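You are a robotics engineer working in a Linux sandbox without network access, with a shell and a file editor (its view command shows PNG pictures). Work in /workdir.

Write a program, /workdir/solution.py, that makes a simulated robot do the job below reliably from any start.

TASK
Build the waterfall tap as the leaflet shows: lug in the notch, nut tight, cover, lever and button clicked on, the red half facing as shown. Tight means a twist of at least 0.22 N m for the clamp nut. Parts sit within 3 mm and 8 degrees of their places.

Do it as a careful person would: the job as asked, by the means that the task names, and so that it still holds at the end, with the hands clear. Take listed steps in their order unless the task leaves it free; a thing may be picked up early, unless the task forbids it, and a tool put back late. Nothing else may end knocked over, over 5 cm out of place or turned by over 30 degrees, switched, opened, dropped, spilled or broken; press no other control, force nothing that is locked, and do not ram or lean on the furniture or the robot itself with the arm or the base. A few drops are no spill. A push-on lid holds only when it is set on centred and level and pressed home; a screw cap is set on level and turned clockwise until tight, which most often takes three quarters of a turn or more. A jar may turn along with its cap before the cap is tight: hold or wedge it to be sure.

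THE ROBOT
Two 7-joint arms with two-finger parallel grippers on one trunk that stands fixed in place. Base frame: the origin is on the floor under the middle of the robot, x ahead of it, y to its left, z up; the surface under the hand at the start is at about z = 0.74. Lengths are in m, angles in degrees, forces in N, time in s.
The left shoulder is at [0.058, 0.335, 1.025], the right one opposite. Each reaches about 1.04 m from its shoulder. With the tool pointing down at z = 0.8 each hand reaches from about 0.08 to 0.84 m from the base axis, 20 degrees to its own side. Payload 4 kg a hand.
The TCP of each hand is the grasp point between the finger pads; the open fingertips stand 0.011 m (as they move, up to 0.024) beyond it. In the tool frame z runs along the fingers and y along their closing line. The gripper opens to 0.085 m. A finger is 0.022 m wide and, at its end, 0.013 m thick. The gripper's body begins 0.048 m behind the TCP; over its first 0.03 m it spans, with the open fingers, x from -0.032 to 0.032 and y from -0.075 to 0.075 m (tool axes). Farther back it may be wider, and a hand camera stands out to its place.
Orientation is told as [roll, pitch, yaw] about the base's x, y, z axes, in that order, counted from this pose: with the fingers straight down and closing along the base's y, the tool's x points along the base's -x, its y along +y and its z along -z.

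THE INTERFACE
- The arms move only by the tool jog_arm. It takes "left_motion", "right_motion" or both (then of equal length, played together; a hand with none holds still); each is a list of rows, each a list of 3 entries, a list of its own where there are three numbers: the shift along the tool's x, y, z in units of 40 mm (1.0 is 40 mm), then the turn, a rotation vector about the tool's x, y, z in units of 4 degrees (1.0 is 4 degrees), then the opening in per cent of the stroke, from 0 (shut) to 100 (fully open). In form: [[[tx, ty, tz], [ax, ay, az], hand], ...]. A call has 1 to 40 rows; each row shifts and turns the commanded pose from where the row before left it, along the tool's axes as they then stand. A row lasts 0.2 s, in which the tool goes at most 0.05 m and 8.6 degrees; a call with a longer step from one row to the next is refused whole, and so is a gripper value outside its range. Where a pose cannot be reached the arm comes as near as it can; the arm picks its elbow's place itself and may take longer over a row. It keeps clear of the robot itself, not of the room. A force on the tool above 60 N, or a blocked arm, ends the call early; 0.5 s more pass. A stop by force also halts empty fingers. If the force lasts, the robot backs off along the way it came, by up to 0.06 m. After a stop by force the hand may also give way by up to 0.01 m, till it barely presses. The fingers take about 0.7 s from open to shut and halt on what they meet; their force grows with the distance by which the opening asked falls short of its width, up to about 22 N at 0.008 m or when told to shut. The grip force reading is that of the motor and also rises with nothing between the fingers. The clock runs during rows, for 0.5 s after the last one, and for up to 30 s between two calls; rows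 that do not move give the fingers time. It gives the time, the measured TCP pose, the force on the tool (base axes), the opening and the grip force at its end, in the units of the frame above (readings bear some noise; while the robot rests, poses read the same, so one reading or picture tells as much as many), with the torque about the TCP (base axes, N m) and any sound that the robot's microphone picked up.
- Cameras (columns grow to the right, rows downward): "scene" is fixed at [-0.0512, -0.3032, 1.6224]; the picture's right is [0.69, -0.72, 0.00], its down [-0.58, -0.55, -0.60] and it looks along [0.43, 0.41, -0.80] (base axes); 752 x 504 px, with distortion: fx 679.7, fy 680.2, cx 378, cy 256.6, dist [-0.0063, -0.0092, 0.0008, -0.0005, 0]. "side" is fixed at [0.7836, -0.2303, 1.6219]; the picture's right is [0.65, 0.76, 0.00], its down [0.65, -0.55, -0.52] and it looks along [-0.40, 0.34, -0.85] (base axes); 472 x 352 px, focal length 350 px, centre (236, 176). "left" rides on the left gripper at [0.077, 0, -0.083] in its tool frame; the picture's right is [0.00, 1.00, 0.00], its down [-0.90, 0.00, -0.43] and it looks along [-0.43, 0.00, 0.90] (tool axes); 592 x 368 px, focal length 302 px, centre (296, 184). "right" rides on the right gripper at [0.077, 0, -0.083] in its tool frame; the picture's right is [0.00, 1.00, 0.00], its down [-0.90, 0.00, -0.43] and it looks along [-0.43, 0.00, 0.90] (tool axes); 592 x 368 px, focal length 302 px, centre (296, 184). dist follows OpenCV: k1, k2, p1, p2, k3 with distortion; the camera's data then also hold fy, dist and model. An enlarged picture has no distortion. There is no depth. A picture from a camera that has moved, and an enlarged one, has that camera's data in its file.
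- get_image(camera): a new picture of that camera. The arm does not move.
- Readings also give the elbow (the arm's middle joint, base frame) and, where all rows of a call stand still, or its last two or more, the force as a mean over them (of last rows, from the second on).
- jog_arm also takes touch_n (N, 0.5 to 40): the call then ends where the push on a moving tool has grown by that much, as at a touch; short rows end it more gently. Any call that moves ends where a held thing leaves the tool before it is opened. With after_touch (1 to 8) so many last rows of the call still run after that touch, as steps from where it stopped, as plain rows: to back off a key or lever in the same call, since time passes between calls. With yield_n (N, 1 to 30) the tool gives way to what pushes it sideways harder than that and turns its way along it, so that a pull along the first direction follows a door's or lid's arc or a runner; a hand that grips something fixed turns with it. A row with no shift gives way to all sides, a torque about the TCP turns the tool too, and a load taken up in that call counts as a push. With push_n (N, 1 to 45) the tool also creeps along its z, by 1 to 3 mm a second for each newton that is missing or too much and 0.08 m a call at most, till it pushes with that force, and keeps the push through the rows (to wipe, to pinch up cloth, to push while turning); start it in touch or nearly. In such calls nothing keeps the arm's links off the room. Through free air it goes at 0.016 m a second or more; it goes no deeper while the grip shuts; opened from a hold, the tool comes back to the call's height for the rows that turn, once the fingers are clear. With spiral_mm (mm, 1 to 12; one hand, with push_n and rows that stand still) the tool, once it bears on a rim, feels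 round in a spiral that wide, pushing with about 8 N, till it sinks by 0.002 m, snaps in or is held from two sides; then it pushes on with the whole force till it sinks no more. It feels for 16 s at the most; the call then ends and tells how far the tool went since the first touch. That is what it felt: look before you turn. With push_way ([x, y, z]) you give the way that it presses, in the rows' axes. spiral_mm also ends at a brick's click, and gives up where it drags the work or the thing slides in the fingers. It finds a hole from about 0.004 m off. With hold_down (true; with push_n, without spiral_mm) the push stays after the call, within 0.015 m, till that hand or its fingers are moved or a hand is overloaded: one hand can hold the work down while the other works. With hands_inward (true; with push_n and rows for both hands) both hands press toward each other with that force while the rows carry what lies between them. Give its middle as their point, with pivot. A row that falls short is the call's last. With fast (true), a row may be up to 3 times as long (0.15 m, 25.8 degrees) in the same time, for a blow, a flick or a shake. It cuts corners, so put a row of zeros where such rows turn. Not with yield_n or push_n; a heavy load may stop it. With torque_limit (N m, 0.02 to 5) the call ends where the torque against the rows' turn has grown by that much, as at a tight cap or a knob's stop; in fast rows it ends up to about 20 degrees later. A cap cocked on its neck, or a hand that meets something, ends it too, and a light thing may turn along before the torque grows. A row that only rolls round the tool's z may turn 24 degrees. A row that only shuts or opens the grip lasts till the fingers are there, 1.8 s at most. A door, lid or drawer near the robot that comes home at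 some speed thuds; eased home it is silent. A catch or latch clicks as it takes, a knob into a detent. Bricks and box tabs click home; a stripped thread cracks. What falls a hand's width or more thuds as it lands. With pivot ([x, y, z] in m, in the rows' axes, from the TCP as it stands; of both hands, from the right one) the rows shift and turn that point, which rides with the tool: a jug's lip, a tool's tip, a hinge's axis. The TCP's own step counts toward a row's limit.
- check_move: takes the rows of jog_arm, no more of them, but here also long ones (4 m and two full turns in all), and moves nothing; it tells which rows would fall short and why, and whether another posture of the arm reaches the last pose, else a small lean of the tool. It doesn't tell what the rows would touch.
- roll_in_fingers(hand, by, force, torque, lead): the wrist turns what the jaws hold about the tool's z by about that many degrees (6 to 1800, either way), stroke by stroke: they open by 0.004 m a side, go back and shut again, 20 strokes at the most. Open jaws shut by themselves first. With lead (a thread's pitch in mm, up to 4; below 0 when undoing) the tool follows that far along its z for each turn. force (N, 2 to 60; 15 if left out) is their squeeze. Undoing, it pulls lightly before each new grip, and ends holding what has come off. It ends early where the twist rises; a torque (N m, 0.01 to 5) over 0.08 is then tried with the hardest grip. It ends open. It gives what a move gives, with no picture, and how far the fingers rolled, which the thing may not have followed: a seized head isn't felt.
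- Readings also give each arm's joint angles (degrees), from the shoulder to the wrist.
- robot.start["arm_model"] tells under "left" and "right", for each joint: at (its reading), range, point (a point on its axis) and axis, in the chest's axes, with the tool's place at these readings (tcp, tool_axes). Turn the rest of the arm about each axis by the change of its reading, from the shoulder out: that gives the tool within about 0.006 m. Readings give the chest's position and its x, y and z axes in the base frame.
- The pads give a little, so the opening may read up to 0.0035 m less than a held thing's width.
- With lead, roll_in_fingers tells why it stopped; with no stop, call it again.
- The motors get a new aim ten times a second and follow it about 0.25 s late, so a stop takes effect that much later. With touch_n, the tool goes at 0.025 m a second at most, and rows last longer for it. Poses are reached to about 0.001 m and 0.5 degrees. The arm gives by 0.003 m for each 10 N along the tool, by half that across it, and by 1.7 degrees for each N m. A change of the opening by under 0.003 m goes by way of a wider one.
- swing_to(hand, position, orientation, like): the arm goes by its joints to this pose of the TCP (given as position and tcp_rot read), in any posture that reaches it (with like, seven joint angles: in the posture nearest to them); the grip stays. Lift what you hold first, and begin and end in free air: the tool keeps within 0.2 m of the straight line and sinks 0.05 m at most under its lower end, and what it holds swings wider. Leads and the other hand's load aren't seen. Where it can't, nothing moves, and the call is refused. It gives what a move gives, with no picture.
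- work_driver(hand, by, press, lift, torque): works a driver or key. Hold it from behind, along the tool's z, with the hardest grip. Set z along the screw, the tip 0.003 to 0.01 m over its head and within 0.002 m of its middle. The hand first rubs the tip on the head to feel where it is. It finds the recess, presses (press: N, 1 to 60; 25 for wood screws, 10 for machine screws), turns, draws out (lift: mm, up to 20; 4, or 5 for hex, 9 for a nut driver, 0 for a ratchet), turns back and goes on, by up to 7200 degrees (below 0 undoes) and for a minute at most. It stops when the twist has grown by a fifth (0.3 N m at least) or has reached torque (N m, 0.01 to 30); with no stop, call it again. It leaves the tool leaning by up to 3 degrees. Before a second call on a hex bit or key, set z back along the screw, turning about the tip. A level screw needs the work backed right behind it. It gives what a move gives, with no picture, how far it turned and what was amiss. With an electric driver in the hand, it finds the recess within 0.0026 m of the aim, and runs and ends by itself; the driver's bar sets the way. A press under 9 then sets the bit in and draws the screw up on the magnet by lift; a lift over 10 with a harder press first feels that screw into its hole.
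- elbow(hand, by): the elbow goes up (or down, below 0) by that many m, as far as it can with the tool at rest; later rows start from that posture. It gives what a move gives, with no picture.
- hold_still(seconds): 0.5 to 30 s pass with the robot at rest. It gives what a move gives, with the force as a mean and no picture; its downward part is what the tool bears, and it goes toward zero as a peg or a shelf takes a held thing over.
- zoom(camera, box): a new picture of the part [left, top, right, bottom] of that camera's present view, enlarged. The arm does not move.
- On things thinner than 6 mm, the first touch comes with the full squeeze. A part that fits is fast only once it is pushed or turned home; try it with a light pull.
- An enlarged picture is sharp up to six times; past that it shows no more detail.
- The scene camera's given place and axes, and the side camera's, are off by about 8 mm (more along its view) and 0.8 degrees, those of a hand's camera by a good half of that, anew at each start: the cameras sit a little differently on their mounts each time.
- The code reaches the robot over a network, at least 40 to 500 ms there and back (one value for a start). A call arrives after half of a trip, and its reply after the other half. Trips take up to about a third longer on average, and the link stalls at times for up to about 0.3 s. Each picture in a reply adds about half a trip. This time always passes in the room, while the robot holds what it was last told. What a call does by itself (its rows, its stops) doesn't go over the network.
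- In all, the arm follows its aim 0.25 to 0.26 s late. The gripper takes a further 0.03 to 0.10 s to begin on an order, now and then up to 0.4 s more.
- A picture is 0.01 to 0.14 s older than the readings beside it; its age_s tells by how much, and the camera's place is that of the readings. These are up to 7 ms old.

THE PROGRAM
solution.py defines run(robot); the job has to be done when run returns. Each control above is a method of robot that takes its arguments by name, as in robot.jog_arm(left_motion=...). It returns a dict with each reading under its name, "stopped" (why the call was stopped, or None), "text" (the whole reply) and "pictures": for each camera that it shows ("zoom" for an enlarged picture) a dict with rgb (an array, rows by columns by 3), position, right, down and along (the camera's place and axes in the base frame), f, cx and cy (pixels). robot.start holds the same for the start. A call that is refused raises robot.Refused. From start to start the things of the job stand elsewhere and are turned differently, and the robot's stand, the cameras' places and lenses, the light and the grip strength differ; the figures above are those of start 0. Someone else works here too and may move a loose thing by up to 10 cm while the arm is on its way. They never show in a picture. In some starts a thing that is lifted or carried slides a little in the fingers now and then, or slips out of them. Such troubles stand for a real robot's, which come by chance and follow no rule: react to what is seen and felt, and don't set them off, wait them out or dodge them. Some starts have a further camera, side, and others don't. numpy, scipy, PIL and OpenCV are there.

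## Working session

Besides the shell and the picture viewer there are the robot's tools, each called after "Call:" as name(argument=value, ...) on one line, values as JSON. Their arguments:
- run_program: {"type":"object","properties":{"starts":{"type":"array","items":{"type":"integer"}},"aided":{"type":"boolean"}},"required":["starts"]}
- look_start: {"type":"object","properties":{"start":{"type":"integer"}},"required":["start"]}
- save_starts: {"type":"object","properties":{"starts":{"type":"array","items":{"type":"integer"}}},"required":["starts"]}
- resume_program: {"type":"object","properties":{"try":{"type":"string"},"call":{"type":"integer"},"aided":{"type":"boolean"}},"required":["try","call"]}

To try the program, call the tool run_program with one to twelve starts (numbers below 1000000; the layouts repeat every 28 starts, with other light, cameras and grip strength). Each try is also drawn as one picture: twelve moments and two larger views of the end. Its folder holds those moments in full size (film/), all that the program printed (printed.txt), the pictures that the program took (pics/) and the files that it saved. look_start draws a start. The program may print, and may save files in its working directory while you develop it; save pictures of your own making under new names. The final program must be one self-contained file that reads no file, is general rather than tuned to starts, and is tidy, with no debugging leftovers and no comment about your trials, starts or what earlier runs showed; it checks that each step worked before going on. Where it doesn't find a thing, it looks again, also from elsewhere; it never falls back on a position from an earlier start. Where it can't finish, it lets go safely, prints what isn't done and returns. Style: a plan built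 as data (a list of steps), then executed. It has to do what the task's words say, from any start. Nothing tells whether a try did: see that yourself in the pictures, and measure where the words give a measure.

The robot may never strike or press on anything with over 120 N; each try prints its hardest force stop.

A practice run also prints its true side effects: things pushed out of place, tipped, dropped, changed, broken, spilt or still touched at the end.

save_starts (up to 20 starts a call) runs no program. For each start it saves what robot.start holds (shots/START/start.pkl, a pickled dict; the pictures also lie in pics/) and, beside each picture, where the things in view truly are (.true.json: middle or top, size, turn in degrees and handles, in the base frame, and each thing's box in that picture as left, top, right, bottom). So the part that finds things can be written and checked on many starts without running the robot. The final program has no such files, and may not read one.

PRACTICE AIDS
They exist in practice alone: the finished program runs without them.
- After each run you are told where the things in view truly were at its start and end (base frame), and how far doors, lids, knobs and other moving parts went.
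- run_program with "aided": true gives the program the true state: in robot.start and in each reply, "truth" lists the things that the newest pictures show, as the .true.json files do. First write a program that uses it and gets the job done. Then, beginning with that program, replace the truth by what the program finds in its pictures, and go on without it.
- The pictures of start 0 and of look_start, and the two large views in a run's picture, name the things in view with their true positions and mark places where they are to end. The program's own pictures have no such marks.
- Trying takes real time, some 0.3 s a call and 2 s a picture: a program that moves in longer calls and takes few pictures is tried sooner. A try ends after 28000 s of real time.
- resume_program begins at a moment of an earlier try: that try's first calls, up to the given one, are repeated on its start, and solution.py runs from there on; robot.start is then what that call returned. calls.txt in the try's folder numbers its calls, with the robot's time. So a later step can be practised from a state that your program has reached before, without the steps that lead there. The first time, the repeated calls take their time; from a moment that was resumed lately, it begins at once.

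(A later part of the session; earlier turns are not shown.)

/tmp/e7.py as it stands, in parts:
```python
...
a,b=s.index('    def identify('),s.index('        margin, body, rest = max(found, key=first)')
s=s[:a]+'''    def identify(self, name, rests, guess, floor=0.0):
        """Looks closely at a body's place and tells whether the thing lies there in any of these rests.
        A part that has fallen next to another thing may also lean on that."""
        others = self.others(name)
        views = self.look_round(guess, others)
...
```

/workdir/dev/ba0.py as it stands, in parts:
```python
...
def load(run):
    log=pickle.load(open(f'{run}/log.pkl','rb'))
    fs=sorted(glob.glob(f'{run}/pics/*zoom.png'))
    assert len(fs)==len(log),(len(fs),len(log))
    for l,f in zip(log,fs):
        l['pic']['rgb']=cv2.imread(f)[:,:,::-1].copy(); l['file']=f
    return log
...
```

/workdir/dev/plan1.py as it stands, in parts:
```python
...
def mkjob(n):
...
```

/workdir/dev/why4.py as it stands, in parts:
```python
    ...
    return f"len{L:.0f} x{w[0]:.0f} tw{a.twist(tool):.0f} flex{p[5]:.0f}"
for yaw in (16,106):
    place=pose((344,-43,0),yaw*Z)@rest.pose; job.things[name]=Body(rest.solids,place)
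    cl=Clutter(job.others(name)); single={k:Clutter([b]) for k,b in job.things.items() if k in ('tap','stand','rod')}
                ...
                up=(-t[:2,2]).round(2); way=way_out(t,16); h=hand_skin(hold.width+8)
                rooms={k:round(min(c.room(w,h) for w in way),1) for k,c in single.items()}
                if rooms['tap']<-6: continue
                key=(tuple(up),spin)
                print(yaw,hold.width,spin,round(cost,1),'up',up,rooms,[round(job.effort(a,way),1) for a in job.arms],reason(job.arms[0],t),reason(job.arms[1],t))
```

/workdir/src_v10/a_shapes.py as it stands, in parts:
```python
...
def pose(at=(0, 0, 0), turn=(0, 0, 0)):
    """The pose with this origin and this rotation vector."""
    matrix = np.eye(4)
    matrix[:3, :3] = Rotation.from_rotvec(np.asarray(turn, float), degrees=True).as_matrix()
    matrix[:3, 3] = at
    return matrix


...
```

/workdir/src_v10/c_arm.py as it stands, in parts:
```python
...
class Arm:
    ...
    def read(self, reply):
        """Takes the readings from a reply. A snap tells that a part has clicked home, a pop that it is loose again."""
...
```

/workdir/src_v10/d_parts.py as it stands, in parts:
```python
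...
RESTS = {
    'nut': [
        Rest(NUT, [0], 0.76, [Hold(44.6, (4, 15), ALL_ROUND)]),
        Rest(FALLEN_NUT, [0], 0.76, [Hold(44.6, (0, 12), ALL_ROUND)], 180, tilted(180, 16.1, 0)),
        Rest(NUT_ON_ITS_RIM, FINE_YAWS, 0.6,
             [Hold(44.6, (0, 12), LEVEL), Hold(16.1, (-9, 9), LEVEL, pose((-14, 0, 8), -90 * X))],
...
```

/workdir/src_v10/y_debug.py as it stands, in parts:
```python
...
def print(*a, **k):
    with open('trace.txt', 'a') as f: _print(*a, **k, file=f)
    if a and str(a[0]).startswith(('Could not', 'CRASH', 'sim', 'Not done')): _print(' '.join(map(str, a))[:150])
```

```bash
cd /workdir && cat dev/mc.py; sed -n 120,207p runs/049_start213/calls.txt | cut -c1-60 | paste - - - -; ls runs/049_start213/pics | tail -30; cat src/y_debug.py | head -90; cat dev/b.sh
```

```text
import sys; ARGS=sys.argv[1:]; sys.argv=['x']
exec(open('dev/plan1.py').read().split("if __name__")[0])
from collections import Counter
def scene(n,name,k,seed):
    job=mkjob(n); rng=np.random.default_rng([n,k,seed,len(name),ord(name[2])])
    for p in SEATS:
        if p==name: break
        seat(job,p)
    rest=RESTS[name][k]; home=job.things[name].pose[:3,3]*[1,1,0]
    for _ in range(200):
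        at=job.tap[:3,3]*[1,1,0]+rng.uniform(40,140)*heading(rng.uniform(0,360)) if seed%4==0 else home+np.r_[rng.normal(0,38,2),0]
        b=Body(rest.solids,pose(at,rng.uniform(0,360)*Z)@rest.pose); sk=b.skin(3)
        if at[0]>job.tap[0,3]-175 and min(o.distance(sk).min() for o in job.others(name))>0.5 and carry(inverse(job.things['leaflet'].pose),at)[0]<0: break
    job.things[name],job.rests[name]=b,rest
    return job
def feasible(job,name):
    rest,place=job.rests[name],job.things[name].pose; cl=Clutter(job.others(name)); C=Counter()
    for r,hold in enumerate(rest.holds):
        for cost,g in sorted(grasps(hold,rest),key=first):
            for spin in hold.spins:
                t=place@hold.axes@pose(turn=spin*Z)@g
                if angle_between(t[:3,2],-Z)>MOST_LEAN+3 or carry(t,hand_skin(hold.width))[:,2].min()<TABLE_CLEARANCE: continue
                way=way_out(t,16)
                if min(job.effort(a,way) for a in job.arms)==np.inf: C['arm']+=1; continue
                if cl.crowding(t,16,hold.width+8,hold.width)<np.inf: return r,cost
                C['room']+=1
    return None,dict(C)
def one(arg):
    n,name,k,seed=arg; job=scene(*arg); r,c=feasible(job,name); b=job.things[name]; sk=b.skin(3)
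    d={q:round(o.distance(sk).min()) for q,o in job.things.items() if q!=name and o.distance(sk).min()<45}
    return arg,r,c,(b.ball()[0][:2]-job.tap[:2,3]).round(),round(bearing(b.pose[:3,2])),d,round(job.tap[0,3])
if __name__=='__main__':
    from multiprocessing import Pool
    jobs=[(n,name,k,s) for name in (ARGS[0].split(',') if ARGS[0]!='all' else SEATS) for k,r in enumerate(RESTS[name]) if r.holds and (r.tilt or name!='rod') for n in range(28) for s in [n+28*i for i in range(int(ARGS[1]))]]
    if len(ARGS)>2: jobs=[o[0] for o in pickle.load(open(ARGS[2],'rb')) if o[1] is None and o[0] in jobs]
    out=Pool(2).map(one,jobs,4)
    if len(ARGS)<3: pickle.dump(out,open('dev/mc.pkl','wb'))
    T={}
    for o in out: T.setdefault(o[0][1:3],Counter())[o[1]]+=1
    for k,v in T.items(): print(k,dict(v))
120 285.3 s jog_arm	121 285.6 s zoom	122 290.6 s jog_arm	123 292.7 s jog_arm
124 294.2 s jog_arm	125 295.7 s jog_arm	126 297.2 s jog_arm	127 298.7 s jog_arm
128 300.2 s jog_arm	129 301.5 s jog_arm	130 303.6 s jog_arm	131 305.9 s jog_arm
132 306.8 s jog_arm	133 308.2 s jog_arm	134 311.4 s jog_arm	135 313.8 s jog_arm
136 315.9 s jog_arm	137 316.1 s get_image	138 318.4 s jog_arm	139 320.1 s jog_arm
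140 320.3 s get_image	141 322.9 s jog_arm	142 323.1 s get_image	143 325.8 s jog_arm
144 326.0 s get_image	145 342.5 s jog_arm	146 344.2 s jog_arm	147 345.5 s jog_arm
148 348.0 s swing_to	149 349.3 s jog_arm	150 351.7 s jog_arm	151 351.9 s zoom
152 356.4 s jog_arm	153 356.6 s zoom	154 389.2 s jog_arm	155 390.9 s jog_arm
156 391.1 s zoom	157 396.6 s jog_arm	158 398.7 s jog_arm	159 400.2 s jog_arm
160 401.7 s jog_arm	161 403.2 s jog_arm	162 404.7 s jog_arm	163 406.2 s jog_arm
164 407.5 s jog_arm	165 408.6 s jog_arm	166 411.7 s jog_arm	167 414.8 s jog_arm
168 417.1 s jog_arm	169 417.3 s get_image	170 419.7 s jog_arm	171 421.4 s jog_arm
172 421.6 s get_image	173 424.3 s jog_arm	174 424.5 s get_image	175 427.1 s jog_arm
176 427.3 s get_image	177 443.8 s jog_arm	178 445.5 s jog_arm	179 446.8 s jog_arm
180 448.8 s swing_to	181 450.1 s jog_arm	182 453.3 s jog_arm	183 455.0 s jog_arm
184 455.2 s zoom	185 460.5 s jog_arm	186 462.0 s jog_arm	187 465.4 s swing_to
188 466.7 s jog_arm	189 468.2 s jog_arm	190 468.4 s zoom	191 499.6 s jog_arm
192 502.7 s jog_arm	193 509.4 s jog_arm	194 512.1 s jog_arm	195 519.6 s jog_arm
196 522.4 s jog_arm	197 530.5 s jog_arm	198 533.2 s jog_arm	199 542.1 s jog_arm
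200 544.0 s jog_arm	201 551.4 s jog_arm	202 552.3 s jog_arm	203 556.4 s jog_arm
204 557.7 s jog_arm	205 560.0 s swing_to	206 561.3 s jog_arm	
142_zoom.json
142_zoom.png
150_zoom.json
150_zoom.png
168_right.json
168_right.png
171_left.json
171_left.png
173_left.json
173_left.png
175_right.json
175_right.png
183_zoom.json
183_zoom.png
185_zoom.json
185_zoom.png
189_zoom.json
189_zoom.png
203_left.json
203_left.png
206_right.json
206_right.png
208_left.json
208_left.png
210_right.json
210_right.png
219_zoom.json
219_zoom.png
226_zoom.json
226_zoom.png


import pickle, time
DBG = dict(log=[], tag='', truth={}, elbow=[], t0=time.time(), verbose=False, n=0)
SHORT = {'flow comb': 'comb', 'tap cartridge': 'cartridge', 'pop-up rod': 'rod', 'clamp nut': 'nut', 'dome cover': 'cover',
         'mixer lever': 'lever', 'red and blue index button': 'button', 'rod stand': 'stand', 'leaflet': 'leaflet'}
def note_truth(reply):
    for t in reply.get('truth') or []:
        if t['name'] in SHORT: DBG['truth'][SHORT[t['name']]] = dict(t, time=DBG.get('time',0))
def trace(arm, reply):
    note_truth(reply)
    DBG['time'] = reply['time_s']
    DBG['elbow'].append((reply['time_s'], arm.side, reply[arm.side + '_elbow'], reply[arm.side + '_joint angles'], arm.tool[:3, 3].round(), round(arm.twist(arm.tool))))
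    known = ('time_s', 'left_', 'right_', 'chest', 'left joints', 'right joints', 'stopped in', 'picture', 'truth', 'zoom')
    extra = ' | '.join(x for x in reply.get('text', '').split('\n') if x and not x.startswith(known))
    if DBG['verbose'] or reply.get('stopped') or 'heard' in extra or 'leant' in extra:
        if not reply.get('pictures'):
            print(f"    [{reply['time_s']:.0f}] {DBG['tag']} {arm.side[0]} {arm.tool[:3,3].round(1)} F{arm.force} gap {arm.gap:.1f} | {(reply.get('stopped') or '').split('; the commanded')[0].replace('the force on the tool changed by as much as was asked', 'touch').replace('stopped in ', '')} | {extra[:300]}")
def record(arm, reply):
    (name, pic), = reply['pictures'].items(); note_truth(reply)
    DBG['log'].append(dict(tag=DBG['tag'], side=arm.side, name=name, pic={k: v for k, v in pic.items() if k != 'rgb'}, png=cv2.imencode('.png', pic['rgb'])[1],
                           tool=arm.tool.copy(), gap=arm.gap, mount=arm.mount.copy(), truth=reply.get('truth'), time=DBG['time']))
def tag(text): DBG['tag'] = text
def dump(**extra):
    pickle.dump(dict(log=DBG['log'], elbow=DBG['elbow'], **extra), open('log.pkl', 'wb'))
    e = [x for x in DBG['elbow'] if x[1] == 'left']
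    print('sim', DBG['time'], 'real', round(time.time() - DBG['t0']), 'pictures', len(DBG['log']), 'calls', len(DBG['elbow']), 'max left elbow y', max(x[2][1] for x in e), 'swings', DBG.get('swings'), 'turn', np.round(max(DBG.get('turns', [0])), 1))
def truth_of(name):
    t = DBG['truth'][name]; c = to_mm(t['centre']); yaw = t['yaw'] - 90
    back = {'lever': 22, 'cartridge': 1.5}.get(name, 0)
    return pose([*(c - back * heading(yaw))[:2], t['foot_top_z'][0] * 1000 - TABLE_HEIGHT], yaw * Z)
np.set_printoptions(precision=1, suppress=True, linewidth=200)
def fmt(a):
    if isinstance(a, np.ndarray) and a.shape == (4, 4): return f'{a[:3,3]}r{turn_of(a)}'
    if isinstance(a, np.ndarray): return np.array2string(a, precision=2)
    if isinstance(a, (float, np.floating)): return f'{a:.2f}'
    return str(a)
def note(*a): print(f"[{DBG.get('time',0):.0f}]", *map(fmt, a))
def versus(name, place):
    if name not in DBG['truth']: return ''
    t = DBG['truth'][name]; E = truth_of(name); e = (bearing(place[:3, 0]) - bearing(E[:3, 0]) + 180) % 360 - 180
    return f"err {place[:3,3]-E[:3,3]} yaw {e:.0f} tilt {t['tilt']}" + ('' if t['time'] == DBG['time'] else ' (stale)')
def keep(name, body, others, views):
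    for l in DBG['log'][-len(views):]: l.setdefault('bodies', []).append((name, body.pose.copy())); l['things'] = {k: b.pose for k, b in DBG['job'].things.items()}
def show_measure(name, views, body, others, score):
    keep(name, body, others, views); note(DBG['tag'], name, 'like', score, body.pose[:3, 3], versus(name, body.pose))
def show_load(load, views, place, others, start):
    body = Body(load.rest.solids, place); keep(load.name, body, others, views); arm = load.move.arm
    for l in DBG['log'][-len(views):]: l['prior'] = load.place; l['holder'] = (arm.tool.copy(), arm.gap); l['things'] = {k: b.pose for k, b in DBG['job'].things.items()}; l['band'] = load.move.hold.band
    d = inverse(arm.tool) @ place; ref = load.held
    true = carry(inverse(arm.tool), truth_of(load.name)[:3, 3]).round(1) if load.name in DBG['truth'] else ''
    note('  load', load.name, 'like', np.array([likeness([view], body, others) for view in views]), 'gap', round(arm.gap, 1), 'scan', start[[0, 1, 3]], 'shift', (d[:3, 3] - ref[:3, 3]).round(1), 'turn', turn_of(d @ inverse(ref)).round(1), 'true', true, versus(load.name, place))
def show_handover(name, plans):
    if not plans: return note('handover', name, None)
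    c, g, t, m = min(plans, key=lambda p: p[0])
    note('handover', name, len(plans), 'cost', c, 'giver', g.arm.side, 'room', room_between(g, t), 'postures', g.arm.posture(m @ g.pick).round(), t.arm.posture(m @ t.pick).round(), 'leans', [round(angle_between((m @ x.pick)[:3, 2], -Z)) for x in (g, t)])
def show_meeting(job, taker, giver):
    note('  meeting', 'taker', taker.joints, taker.force, taker.gap, taker.tool[:3, 3] - taker.aim[:3, 3], 'giver', giver.joints, giver.gap, versus(job.load.name, job.load.place)); job.watch([taker], job.load.body)
    keep(job.load.name, job.load.body, [], [0])
def show_move(name, place, move):
    if move.arm is None: return note('plan', name, None)
    t = (move.goal if place is None else place) @ move.pick; g = move.goal @ move.pick; a = move.arm
    note('plan', name, a.side, 'cost', move.cost, 'open', move.opening, 'leans', round(angle_between(t[:3, 2], -Z)), round(angle_between(g[:3, 2], -Z)), 'tcp', move.pick[:3, 3].round(1), 'twists', round(a.twist(t)), round(a.twist(g)), 'len', round(np.linalg.norm(a.to_wrist(t))), round(np.linalg.norm(a.to_wrist(g))))
def show_insert(load, miss):
    note('  insert', load.name, 'off', miss, 'click', load.move.arm.clicked)
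def show_seated(name, views, body, others, goal):
    keep(name, body, others, views)
    for l in DBG['log'][-len(views):]: l['prior'] = goal; l['things'] = {k: b.pose for k, b in DBG['job'].things.items()}
    note('  seated', name, 'like', np.array([likeness([v], body, others) for v in views]), 'fit', body.pose[:3, 3] - goal[:3, 3], turn_of(inverse(goal) @ body.pose), 'goal vs truth', versus(name, goal))
_run = run
def run(robot):
    import traceback
    try: _run(robot)
    except Exception as e:
        print(traceback.format_exc()); print('CRASH', repr(e)[:200])
    job = DBG['job']; dump(things={k: b.pose for k, b in job.things.items()}, mounts={a.side: a.mount for a in job.arms})

_print = print
def print(*a, **k):
    with open('trace.txt', 'a') as f: _print(*a, **k, file=f)
    if a and str(a[0]).startswith(('Could not', 'CRASH', 'sim', 'Not done')): _print(' '.join(map(str, a))[:150])
cd /workdir; python3 dev/build.py solution.py dbg src/a_shapes.py src/b_vision.py src/c_arm.py src/d_parts.py src/e_task.py $1 src/y_debug.py && python3 -c "import solution" && wc -l solution.py
```

```bash
cd /workdir && ls -d runs/04[789]* | head -60; for d in runs/04*_start204; do echo $d; cat $d/printed.txt | cut -c1-200 | tail -15; done
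```

```text
runs/047_start9
runs/048_start23
runs/048_start9
runs/049_start206
runs/049_start207
runs/049_start208
runs/049_start209
runs/049_start210
runs/049_start211
runs/049_start212
runs/049_start213
runs/049_start214
runs/049_start215
runs/049_start216
runs/049_start217
runs/046_start204
Could not set the comb into the spout: stopped in row 8 (right hand): the held thing left the tool; the commanded pose is now the measured one
Could not set the cartridge in, lug in the notch: stopped in row 8 (left hand): the held thing left the tool; the commanded pose is now the measured one
Could not set the cartridge in, lug in the notch: the fingers missed the cartridge
Could not set the cartridge in, lug in the notch: no grasp reaches the cartridge
Could not set the cartridge in, lug in the notch: no grasp reaches the cartridge
Could not set the cartridge in, lug in the notch: no grasp reaches the cartridge
Could not set the cartridge in, lug in the notch: no grasp reaches the cartridge
Could not set the cartridge in, lug in the notch: no grasp reaches the cartridge
Could not set the cartridge in, lug in the notch: no grasp reaches the cartridge
Not done: set the cartridge in, lug in the notch; set the nut on; tighten the nut; click the cover on; keep the button within reach; click the lever on; click the button in; face the red half to the l
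```

```bash
cd /workdir && python3 -c "
import cv2,numpy as np
fs=['142_zoom','150_zoom','183_zoom','185_zoom','189_zoom','219_zoom','226_zoom','206_right']
ims=[cv2.resize(cv2.imread(f'runs/049_start213/pics/{f}.png'),(592,368)) for f in fs]
for i,f in zip(ims,fs): cv2.putText(i,f,(5,20),0,0.7,(0,0,255),2)
cv2.imwrite('dev/m213.png',np.vstack([np.hstack(ims[i:i+2]) for i in range(0,8,2)]))
"; cat runs/049_start213/pics/189_zoom.json
```

```text
{"position": [0.3377, -0.0237, 0.9348], "right": [-0.9633, -0.2683, 0.0026], "down": [-0.241, 0.8695, 0.4311], "along": [-0.1179, 0.4147, -0.9023], "f": 1151.6, "cx": 336.1, "cy": 348.2, "age_s": 0.019}
```

View /workdir/dev/m213.png

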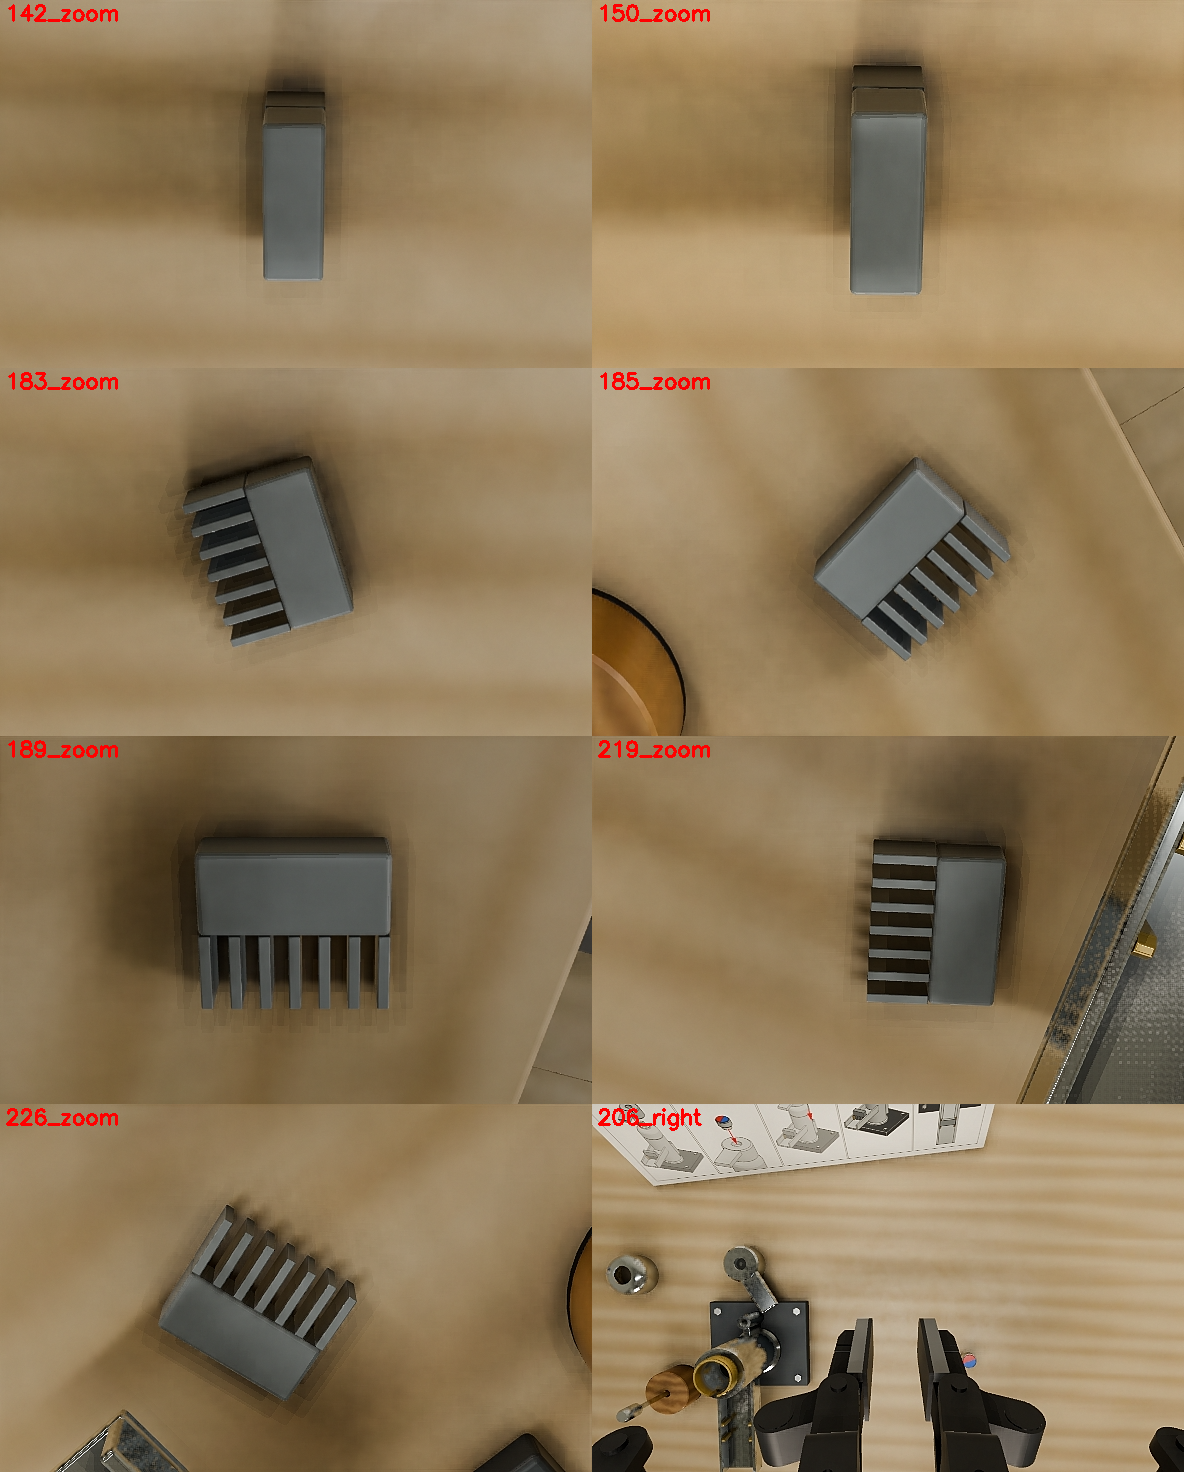

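```bash
cd /workdir && export OMP_NUM_THREADS=1 OPENBLAS_NUM_THREADS=1; python3 - <<'E'
import pickle,glob
from collections import Counter
for f in sorted(glob.glob('dev/mc*.pkl')):
    d=pickle.load(open(f,'rb'))
    T={}
    for o in d: T.setdefault(o[0][1:3],Counter())[o[1]]+=1
    print(f,len(d),{k:dict(v) for k,v in T.items()})
d=pickle.load(open('dev/mc_left.pkl','rb'))
for o in d:
    if o[1] is None: print(o[2])
E
cat > dev/why5.py <<'E'
import sys; sys.argv=['x']
exec(open('dev/plan1.py').read().split("if __name__")[0])
job=mkjob(17); name='comb'
rest=RESTS[name][1]; job.rests[name]=rest
print({k:b.pose[:2,3].round() for k,b in job.things.items()})
# comb pose from the pictures
import json
for f in ('219','226'):
    j=json.load(open(f'runs/049_start213/pics/{f}_zoom.json')); print(j)
def ray(f,u,v,z):
    j=json.load(open(f'runs/049_start213/pics/{f}_zoom.json'))
    d=np.array(j['along'])+np.array(j['right'])*(u-j['cx'])/j['f']+np.array(j['down'])*(v-j['cy'])/j['f']
    p=np.array(j['position'])*1000; return p+d*(740+z-p[2])/d[2]
for uv in ((1005-592,860-736),(995-592,1003-736),(870-592,1000-736),(875-592,855-736)): print(ray('219',*uv,12))
for uv in ((160,1320-1104),(288,1398-1104),(355,1300-1104),(228,1222-1104)): print(ray('226',*uv,12))
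E
python3 dev/why5.py
```

```text
dev/mc.pkl 252 {('cover', 0): {0: 82, None: 2}, ('cover', 1): {0: 82, None: 2}, ('cover', 2): {0: 74, None: 10}}
dev/mc_cartridge.pkl 168 {('cartridge', 0): {0: 84}, ('cartridge', 1): {1: 9, 0: 70, None: 5}}
dev/mc_comb.pkl 336 {('comb', 0): {1: 8, 0: 75, None: 1}, ('comb', 1): {0: 51, 1: 20, None: 13}, ('comb', 2): {0: 72, None: 12}, ('comb', 3): {0: 76, None: 8}}
dev/mc_cover.pkl 252 {('cover', 0): {0: 82, None: 2}, ('cover', 1): {0: 82, None: 2}, ('cover', 2): {0: 74, None: 10}}
dev/mc_left.pkl 53 {('cartridge', 1): {None: 4, 3: 1}, ('comb', 0): {None: 1}, ('comb', 1): {None: 12, 1: 1}, ('comb', 2): {1: 6, None: 5, 0: 1}, ('comb', 3): {1: 4, None: 3, 0: 1}, ('cover', 0): {None: 2}, ('cover', 1): {None: 2}, ('cover', 2): {None: 4, 1: 6}}
dev/mc_nut.pkl 168 {('cartridge', 0): {0: 84}, ('cartridge', 1): {1: 9, 0: 70, None: 5}}
(0, 'cartridge', 1, 56) near [-92.  -1.] tap 455 None {'room': 194, 'arm': 82} 7s
(4, 'cartridge', 1, 32) near [-100.   -5.] tap 405 None {'room': 149, 'arm': 127} 5s
(4, 'cartridge', 1, 60) near [-115.   28.] tap 405 None {'room': 149, 'arm': 127} 4s
(22, 'cartridge', 1, 50) home [-108.   41.] tap 405 None {'room': 147, 'arm': 129} 7s
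(6, 'comb', 0, 34) home [-86. -31.] tap 555 None {'room': 242, 'arm': 34} 5s
(0, 'comb', 1, 56) near [-112.   10.] tap 455 None {'room': 92, 'arm': 38} 2s
(2, 'comb', 1, 58) home [ 2. 79.] tap 504 None {'room': 100, 'arm': 30} 4s
(4, 'comb', 1, 32) near [-70. -37.] tap 405 None {'room': 88, 'arm': 42} 4s
(6, 'comb', 1, 6) home [-98. -30.] tap 555 None {'room': 112, 'arm': 18} 3s
(8, 'comb', 1, 8) near [-82.  36.] tap 405 None {'room': 82, 'arm': 48} 3s
(12, 'comb', 1, 68) near [-73.   2.] tap 404 None {'room': 93, 'arm': 37} 3s
(16, 'comb', 1, 72) near [-109.   -0.] tap 655 None {'room': 124, 'arm': 6} 3s
(17, 'comb', 1, 73) home [-101.   69.] tap 455 None {'room': 100, 'arm': 30} 3s
(20, 'comb', 1, 20) near [ 3. 87.] tap 405 None {'room': 106, 'arm': 24} 3s
(20, 'comb', 1, 48) near [-106.   22.] tap 405 None {'room': 88, 'arm': 42} 3s
(22, 'comb', 1, 78) home [-102.  -21.] tap 405 None {'room': 88, 'arm': 42} 2s
(24, 'comb', 1, 52) near [-134.  -17.] tap 455 None {'room': 82, 'arm': 48} 2s
(4, 'comb', 2, 60) near [-105.  -21.] tap 405 None {'room': 71, 'arm': 41} 3s
(7, 'comb', 2, 35) home [15. 94.] tap 455 None {'room': 92, 'arm': 20} 2s
(13, 'comb', 2, 13) home [-56. -67.] tap 455 None {'room': 88, 'arm': 24} 2s
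(16, 'comb', 2, 16) near [-86.   1.] tap 655 None {'room': 100, 'arm': 12} 2s
(24, 'comb', 2, 52) near [-67.  43.] tap 455 None {'room': 85, 'arm': 27} 2s
(4, 'comb', 3, 4) near [-105.   39.] tap 405 None {'room': 142, 'arm': 62} 3s
(6, 'comb', 3, 34) home [-99. -29.] tap 555 None {'room': 180, 'arm': 24} 5s
(13, 'comb', 3, 13) home [-80. -28.] tap 455 None {'room': 169, 'arm': 35} 4s
(4, 'cover', 0, 32) near [-85. -20.] tap 405 None {'room': 1062, 'arm': 690} 29s
(20, 'cover', 0, 76) near [-77.   5.] tap 405 None {'room': 1092, 'arm': 660} 27s
(12, 'cover', 1, 12) near [-75.  24.] tap 404 None {'room': 846, 'arm': 330} 22s
(12, 'cover', 1, 68) near [-92.   3.] tap 404 None {'room': 789, 'arm': 387} 20s
(0, 'cover', 2, 56) near [-88.  70.] tap 455 None {'room': 158, 'arm': 68} 4s
(8, 'cover', 2, 36) near [-98. -19.] tap 405 None {'room': 104, 'arm': 122} 3s
(12, 'cover', 2, 12) near [-81. -15.] tap 404 None {'room': 133, 'arm': 93} 4s
(16, 'cover', 2, 16) near [96. 47.] tap 655 None {'arm': 139, 'room': 87} 3s
{'tap': array([455., -80.]), 'leaflet': array([ 687., -157.]), 'nut': array([336., 197.]), 'lever': array([565., -64.]), 'stand': array([405.,  28.]), 'cover': array([551.,  80.]), 'cartridge': array([571., 220.]), 'button': array([ 440., -350.]), 'comb': array([328.,  42.]), 'rod': array([406.,  27.])}
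{'position': [0.4206, -0.0084, 1.0013], 'right': [0.3122, -0.95, 0.0023], 'down': [-0.8575, -0.2808, 0.4311], 'along': [-0.4089, -0.1366, -0.9024], 'f': 1290.2, 'cx': 283.2, 'cy': 355.2, 'age_s': 0.042}
{'position': [0.2843, 0.0199, 1.002], 'right': [0.6675, 0.7446, -0.002], 'down': [0.673, -0.6021, 0.4297], 'along': [0.3187, -0.2882, -0.9029], 'f': 1302.9, 'cx': 272.2, 'cy': 359.0, 'age_s': 0.04}
[363.6 -54.7 752. ]
[334.6 -63.4 752. ]
[327.2 -38.6 752. ]
[356.6 -30.  752. ]
[333.6 -55.4 752. ]
[363.6 -47.5 752. ]
[356.7 -23.4 752. ]
[328.  -31.5 752. ]
```

```bash
cd /workdir && export OMP_NUM_THREADS=1 OPENBLAS_NUM_THREADS=1; sed -e 's/for yaw in (16,106)/for yaw in (286,)/; s/(344,-43,0)/(345.5,-43,0)/' dev/why4.py | sed -e 's/round(min(c.room(w,h) for w in way),1)/float(round(min(c.room(w,h) for w in way),1))/; s/round(job.effort(a,way),1)/float(round(job.effort(a,way),1))/' > dev/why6.py; timeout 300 python3 dev/why6.py > /tmp/w6.txt; wc -l /tmp/w6.txt; cut -c1-170 /tmp/w6.txt | grep -v '\[inf, inf\]' | head -90
```

```text
131 /tmp/w6.txt
[455.  -79.9  -0. ] -179.91690363235807
286 32 180 1.5 up [ 0. -0.] {'tap': -1.0, 'stand': 12.0, 'rod': 12.0} [1.3, 2.1] len466 x342 tw-10 flex34 len419 x342 tw-133 flex28
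286 32 180 1.8 up [ 0. -0.] {'tap': -1.0, 'stand': 12.0, 'rod': 12.0} [1.3, 2.1] len466 x342 tw-10 flex35 len419 x342 tw-133 flex29
286 32 0 1.8 up [-0.  0.] {'tap': -1.0, 'stand': 12.0, 'rod': 12.0} [inf, 1.4] len466 x342 tw170 flex34 len419 x342 tw47 flex28
286 32 0 2.0 up [-0.  0.] {'tap': -1.0, 'stand': 12.0, 'rod': 12.0} [inf, 1.4] len466 x342 tw170 flex35 len419 x342 tw47 flex29
286 32 180 2.2 up [ 0. -0.] {'tap': 0.4, 'stand': 12.0, 'rod': 12.0} [1.3, 2.1] len466 x342 tw-10 flex35 len419 x342 tw-133 flex29
286 32 0 2.6 up [-0.  0.] {'tap': 0.4, 'stand': 12.0, 'rod': 12.0} [inf, 1.4] len466 x342 tw170 flex35 len419 x342 tw47 flex29
286 32 180 5.9 up [-0.1  0.2] {'tap': 10.2, 'stand': 9.1, 'rod': -2.5} [1.8, inf] len402 x323 tw-13 flex16 len457 x323 tw-140 flex41
286 32 0 6.2 up [-0.1  0.2] {'tap': 10.2, 'stand': 9.1, 'rod': -2.5} [inf, 1.3] len402 x323 tw167 flex16 len457 x323 tw40 flex41
286 27 90 0.0 up [-0. -0.] {'tap': -2.0, 'stand': 12.0, 'rod': 12.0} [1.6, 2.2] len477 x345 tw-99 flex36 len413 x345 tw139 flex28
286 27 270 0.0 up [0. 0.] {'tap': -2.0, 'stand': 12.0, 'rod': 12.0} [1.5, 1.4] len477 x346 tw81 flex36 len413 x346 tw-41 flex28
286 27 90 0.7 up [-0. -0.] {'tap': -2.0, 'stand': 12.0, 'rod': 12.0} [1.6, 2.2] len478 x348 tw-99 flex36 len416 x348 tw139 flex28
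286 27 270 0.7 up [0. 0.] {'tap': -2.0, 'stand': 12.0, 'rod': 12.0} [1.5, 1.4] len476 x343 tw81 flex36 len411 x343 tw-42 flex28
286 27 90 0.8 up [-0. -0.] {'tap': -2.0, 'stand': 12.0, 'rod': 12.0} [1.6, 2.2] len476 x343 tw-99 flex36 len411 x343 tw138 flex28
286 27 270 0.8 up [0. 0.] {'tap': -2.0, 'stand': 12.0, 'rod': 12.0} [1.5, 1.4] len478 x348 tw81 flex36 len416 x348 tw-41 flex28
286 27 90 1.2 up [-0. -0.] {'tap': -2.0, 'stand': 12.0, 'rod': 12.0} [1.6, 2.2] len478 x350 tw-100 flex36 len417 x350 tw139 flex28
286 27 270 1.2 up [0. 0.] {'tap': -2.0, 'stand': 12.0, 'rod': 12.0} [1.5, 1.4] len475 x341 tw82 flex36 len409 x341 tw-42 flex27
286 27 90 1.5 up [-0. -0.] {'tap': -2.0, 'stand': 12.0, 'rod': 12.0} [1.6, 2.2] len474 x340 tw-98 flex36 len408 x340 tw138 flex27
286 27 270 1.5 up [0. 0.] {'tap': -2.0, 'stand': 12.0, 'rod': 12.0} [1.5, 1.4] len479 x351 tw80 flex36 len418 x351 tw-41 flex28
286 27 90 1.7 up [-0. -0.] {'tap': -2.0, 'stand': 12.0, 'rod': 12.0} [1.6, 2.2] len479 x352 tw-100 flex36 len419 x352 tw139 flex29
286 27 270 1.7 up [0. 0.] {'tap': -2.0, 'stand': 12.0, 'rod': 12.0} [1.5, 1.4] len474 x339 tw82 flex36 len407 x339 tw-42 flex27
286 27 90 1.9 up [0.2 0.1] {'tap': -2.5, 'stand': 12.0, 'rod': 0.7} [1.6, 1.9] len505 x412 tw-106 flex46 len474 x412 tw143 flex46
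286 27 270 1.9 up [-0.2 -0.1] {'tap': -2.5, 'stand': 12.0, 'rod': 12.0} [1.8, inf] len456 x279 tw89 flex32 len354 x279 tw-47 flex12
286 27 90 2.0 up [0.2 0.1] {'tap': -2.5, 'stand': 12.0, 'rod': 1.3} [1.6, 1.9] len504 x409 tw-106 flex46 len471 x409 tw143 flex46
286 27 270 2.0 up [-0.2 -0.1] {'tap': -2.5, 'stand': 12.0, 'rod': 12.0} [1.8, inf] len457 x282 tw89 flex32 len356 x282 tw-47 flex12
286 27 90 2.1 up [0.2 0.1] {'tap': -2.5, 'stand': 12.0, 'rod': 2.5} [1.6, 1.9] len503 x408 tw-106 flex45 len470 x408 tw143 flex45
286 27 270 2.1 up [-0.2 -0.1] {'tap': -2.5, 'stand': 12.0, 'rod': 12.0} [1.8, inf] len457 x283 tw89 flex32 len358 x283 tw-46 flex12
286 27 90 2.2 up [-0.2 -0.1] {'tap': -2.5, 'stand': 12.0, 'rod': 12.0} [1.7, inf] len456 x279 tw-91 flex32 len354 x279 tw133 flex12
286 27 270 2.2 up [0.2 0.1] {'tap': -2.5, 'stand': 12.0, 'rod': 10.3} [1.2, 1.0] len505 x412 tw74 flex46 len474 x412 tw-37 flex46
286 27 90 2.3 up [0.2 0.1] {'tap': -2.5, 'stand': 12.0, 'rod': 4.1} [1.6, 1.9] len502 x406 tw-106 flex45 len468 x406 tw142 flex45
286 27 270 2.3 up [-0.2 -0.1] {'tap': -2.5, 'stand': 12.0, 'rod': 12.0} [1.8, inf] len458 x285 tw88 flex32 len360 x285 tw-46 flex12
286 27 90 2.3 up [-0.2 -0.1] {'tap': -2.5, 'stand': 12.0, 'rod': 12.0} [1.7, inf] len457 x282 tw-91 flex32 len356 x282 tw133 flex12
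286 27 270 2.3 up [0.2 0.1] {'tap': -2.5, 'stand': 12.0, 'rod': 12.0} [1.2, 1.0] len504 x409 tw74 flex46 len471 x409 tw-37 flex46
286 27 90 2.4 up [-0.2 -0.1] {'tap': -2.5, 'stand': 12.0, 'rod': 12.0} [1.7, inf] len457 x283 tw-91 flex32 len358 x283 tw134 flex12
286 27 270 2.4 up [0.2 0.1] {'tap': -2.5, 'stand': 12.0, 'rod': 12.0} [1.2, 1.0] len503 x408 tw74 flex45 len470 x408 tw-37 flex45
286 27 90 2.6 up [-0.2 -0.1] {'tap': -2.5, 'stand': 12.0, 'rod': 12.0} [1.7, inf] len458 x285 tw-92 flex32 len360 x285 tw134 flex12
286 27 270 2.6 up [0.2 0.1] {'tap': -2.5, 'stand': 12.0, 'rod': 12.0} [1.2, 1.0] len502 x406 tw74 flex45 len468 x406 tw-38 flex45
286 27 90 2.6 up [0.2 0.1] {'tap': -2.5, 'stand': 12.0, 'rod': 0.2} [1.6, 1.9] len507 x415 tw-107 flex46 len477 x415 tw143 flex46
286 27 270 2.6 up [-0.2 -0.1] {'tap': -2.5, 'stand': 12.0, 'rod': 12.0} [1.8, inf] len455 x276 tw90 flex32 len352 x276 tw-47 flex12
286 27 90 2.9 up [-0.2 -0.1] {'tap': -2.5, 'stand': 12.0, 'rod': 12.0} [1.7, inf] len455 x276 tw-90 flex32 len352 x276 tw133 flex12
286 27 270 2.9 up [0.2 0.1] {'tap': -2.5, 'stand': 12.0, 'rod': 8.3} [1.2, 1.0] len507 x415 tw73 flex46 len477 x415 tw-37 flex46
286 27 90 3.1 up [0.2 0.1] {'tap': -2.5, 'stand': 12.0, 'rod': 1.0} [1.6, 1.9] len508 x418 tw-107 flex46 len480 x418 tw143 flex47
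286 27 270 3.1 up [-0.2 -0.1] {'tap': -2.5, 'stand': 12.0, 'rod': 12.0} [1.8, inf] len455 x273 tw90 flex32 len349 x273 tw-47 flex11
286 27 90 3.3 up [0.4 0.1] {'tap': -3.8, 'stand': 12.0, 'rod': -1.4} [1.8, inf] len534 x468 tw-112 flex57 len526 x468 tw146 flex62
286 27 270 3.3 up [-0.4 -0.1] {'tap': -2.4, 'stand': 12.0, 'rod': 12.0} [2.0, inf] len445 x223 tw97 flex35 len306 x223 tw-53 flex18
286 27 90 3.4 up [-0.2 -0.1] {'tap': -2.5, 'stand': 12.0, 'rod': 12.0} [1.6, inf] len455 x273 tw-90 flex32 len349 x273 tw133 flex11
286 27 270 3.4 up [0.2 0.1] {'tap': -2.5, 'stand': 12.0, 'rod': 6.6} [1.2, 1.0] len508 x418 tw73 flex46 len480 x418 tw-37 flex47
286 27 90 3.4 up [0.4 0.1] {'tap': -4.1, 'stand': 12.0, 'rod': -1.2} [1.8, inf] len535 x470 tw-112 flex57 len527 x470 tw146 flex63
286 27 270 3.4 up [-0.4 -0.1] {'tap': -2.4, 'stand': 12.0, 'rod': 12.0} [2.0, inf] len445 x221 tw97 flex35 len305 x221 tw-53 flex18
286 27 90 3.4 up [0.4 0.1] {'tap': -3.9, 'stand': 12.0, 'rod': -1.4} [1.8, inf] len536 x472 tw-112 flex57 len529 x472 tw146 flex63
286 27 270 3.4 up [-0.4 -0.1] {'tap': -2.4, 'stand': 12.0, 'rod': 12.0} [2.0, inf] len445 x219 tw97 flex35 len303 x219 tw-54 flex18
286 27 90 3.4 up [0.4 0.1] {'tap': -3.5, 'stand': 12.0, 'rod': -0.9} [1.8, inf] len537 x474 tw-112 flex58 len531 x474 tw146 flex63
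286 27 90 3.6 up [-0.4 -0.1] {'tap': -2.4, 'stand': 12.0, 'rod': 12.0} [1.5, 3.9] len445 x223 tw-83 flex35 len306 x223 tw127 flex18
286 27 270 3.6 up [0.4 0.1] {'tap': -2.5, 'stand': 12.0, 'rod': 0.6} [1.2, 1.1] len534 x468 tw68 flex57 len526 x468 tw-34 flex62
286 27 90 3.7 up [-0.4 -0.1] {'tap': -2.4, 'stand': 12.0, 'rod': 12.0} [1.5, 4.0] len445 x221 tw-83 flex35 len305 x221 tw127 flex18
286 27 270 3.7 up [0.4 0.1] {'tap': -2.5, 'stand': 12.0, 'rod': 0.2} [1.2, 1.1] len535 x470 tw68 flex57 len527 x470 tw-34 flex63
286 27 90 3.7 up [-0.4 -0.1] {'tap': -2.4, 'stand': 12.0, 'rod': 12.0} [1.4, 4.0] len445 x219 tw-83 flex35 len303 x219 tw126 flex18
286 27 270 3.7 up [0.4 0.1] {'tap': -2.5, 'stand': 12.0, 'rod': 0.2} [1.2, 1.1] len536 x472 tw68 flex57 len529 x472 tw-34 flex63
286 27 270 3.7 up [0.4 0.1] {'tap': -2.5, 'stand': 12.0, 'rod': -0.8} [1.2, 1.1] len537 x474 tw68 flex58 len531 x474 tw-34 flex63
286 27 90 3.9 up [0.4 0.1] {'tap': -3.8, 'stand': 12.0, 'rod': -0.1} [1.8, inf] len539 x477 tw-113 flex58 len534 x477 tw146 flex64
286 27 90 3.9 up [0.4 0.1] {'tap': -3.0, 'stand': 12.0, 'rod': -0.6} [1.8, inf] len532 x465 tw-112 flex57 len523 x465 tw145 flex62
286 27 270 3.9 up [-0.4 -0.1] {'tap': -2.5, 'stand': 12.0, 'rod': 12.0} [2.0, inf] len446 x226 tw96 flex35 len309 x226 tw-53 flex18
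286 27 90 4.0 up [0.5 0.1] {'tap': -4.2, 'stand': 12.0, 'rod': -0.8} [1.9, inf] len557 x508 tw-115 flex66 len564 x508 tw147 flex74
286 27 270 4.2 up [0.4 0.1] {'tap': -2.5, 'stand': 12.0, 'rod': -1.4} [1.2, 1.1] len539 x477 tw67 flex58 len534 x477 tw-34 flex64
286 27 90 4.2 up [-0.4 -0.1] {'tap': -2.5, 'stand': 12.0, 'rod': 12.0} [1.5, 3.9] len446 x226 tw-84 flex35 len309 x226 tw127 flex18
286 27 270 4.2 up [0.4 0.1] {'tap': -2.5, 'stand': 12.0, 'rod': 2.9} [1.2, 1.1] len532 x465 tw68 flex57 len523 x465 tw-35 flex62
286 27 90 4.3 up [0.5 0.1] {'tap': -4.0, 'stand': 12.0, 'rod': -0.3} [1.9, inf] len559 x510 tw-116 flex66 len566 x510 tw147 flex74
286 27 270 4.3 up [0.5 0.1] {'tap': -4.2, 'stand': 12.0, 'rod': -1.0} [1.2, 1.2] len557 x508 tw65 flex66 len564 x508 tw-33 flex74
286 27 90 4.3 up [0.5 0.1] {'tap': -3.9, 'stand': 12.0, 'rod': -1.4} [1.9, inf] len556 x505 tw-115 flex65 len561 x505 tw147 flex73
286 27 90 4.4 up [0.5 0.1] {'tap': -4.2, 'stand': 12.0, 'rod': -1.0} [1.9, inf] len560 x512 tw-116 flex66 len568 x512 tw147 flex74
286 27 90 4.5 up [0.5 0.1] {'tap': -3.9, 'stand': 12.0, 'rod': -1.4} [1.9, inf] len561 x514 tw-116 flex66 len569 x514 tw147 flex75
286 27 270 4.6 up [0.5 0.1] {'tap': -3.9, 'stand': 12.0, 'rod': -1.4} [1.2, 1.2] len559 x510 tw64 flex66 len566 x510 tw-33 flex74
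286 27 270 4.6 up [0.5 0.1] {'tap': -3.8, 'stand': 12.0, 'rod': -1.3} [1.2, 1.2] len556 x505 tw65 flex65 len561 x505 tw-33 flex73
286 27 270 4.7 up [0.5 0.1] {'tap': -4.2, 'stand': 12.0, 'rod': -1.1} [1.2, 1.2] len560 x512 tw64 flex66 len568 x512 tw-33 flex74
286 27 270 4.8 up [0.5 0.1] {'tap': -3.9, 'stand': 12.0, 'rod': -0.6} [1.2, 1.2] len561 x514 tw64 flex66 len569 x514 tw-33 flex75
286 27 90 5.1 up [0.6 0.2] {'tap': -4.3, 'stand': 9.0, 'rod': -3.7} [2.0, inf] len586 x551 tw-119 flex76 len606 x551 tw149 flex87
286 27 90 5.1 up [0.6 0.2] {'tap': -4.3, 'stand': 6.9, 'rod': -3.8} [2.0, inf] len588 x554 tw-119 flex77 len609 x554 tw149 flex88
286 27 90 5.2 up [0.5 0.1] {'tap': -4.2, 'stand': 12.0, 'rod': -1.1} [1.9, inf] len554 x503 tw-115 flex65 len559 x503 tw147 flex73
286 27 90 5.4 up [0.6 0.2] {'tap': -4.3, 'stand': 5.3, 'rod': -3.8} [2.0, inf] len590 x556 tw-119 flex77 len611 x556 tw149 flex88
286 27 270 5.4 up [0.6 0.2] {'tap': -3.9, 'stand': 9.0, 'rod': -3.7} [1.2, 1.4] len586 x551 tw61 flex76 len606 x551 tw-31 flex87
286 27 270 5.4 up [0.6 0.2] {'tap': -4.3, 'stand': 6.9, 'rod': -3.8} [1.2, 1.4] len588 x554 tw61 flex77 len609 x554 tw-31 flex88
286 27 270 5.5 up [0.5 0.1] {'tap': -3.2, 'stand': 12.0, 'rod': -1.1} [1.2, 1.2] len554 x503 tw65 flex65 len559 x503 tw-33 flex73
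286 27 270 5.7 up [0.6 0.2] {'tap': -4.3, 'stand': 5.3, 'rod': -3.8} [1.2, 1.5] len590 x556 tw61 flex77 len611 x556 tw-31 flex88
286 27 90 5.7 up [0.6 0.2] {'tap': -4.2, 'stand': 4.1, 'rod': -3.1} [2.0, inf] len591 x558 tw-119 flex77 len613 x558 tw149 flex88
286 27 90 5.7 up [0.6 0.2] {'tap': -4.3, 'stand': 9.8, 'rod': -3.7} [2.0, inf] len585 x549 tw-119 flex76 len604 x549 tw149 flex87
286 27 90 5.8 up [0.8 0.2] {'tap': -4.5, 'stand': -1.8, 'rod': -4.5} [2.0, inf] len617 x591 tw-122 flex87 len648 x591 tw150 flex101
286 27 90 5.9 up [0.6 0.2] {'tap': -4.2, 'stand': 9.8, 'rod': -3.7} [2.0, inf] len584 x548 tw-119 flex76 len603 x548 tw149 flex87
286 27 270 6.0 up [0.6 0.2] {'tap': -4.2, 'stand': 4.1, 'rod': -3.1} [1.2, 1.5] len591 x558 tw61 flex77 len613 x558 tw-31 flex88
286 27 270 6.0 up [0.6 0.2] {'tap': -4.3, 'stand': 9.8, 'rod': -3.7} [1.2, 1.4] len585 x549 tw61 flex76 len604 x549 tw-31 flex87
286 27 90 6.2 up [0.8 0.2] {'tap': -4.2, 'stand': -1.8, 'rod': -4.5} [2.0, inf] len619 x593 tw-122 flex87 len651 x593 tw150 flex102
```

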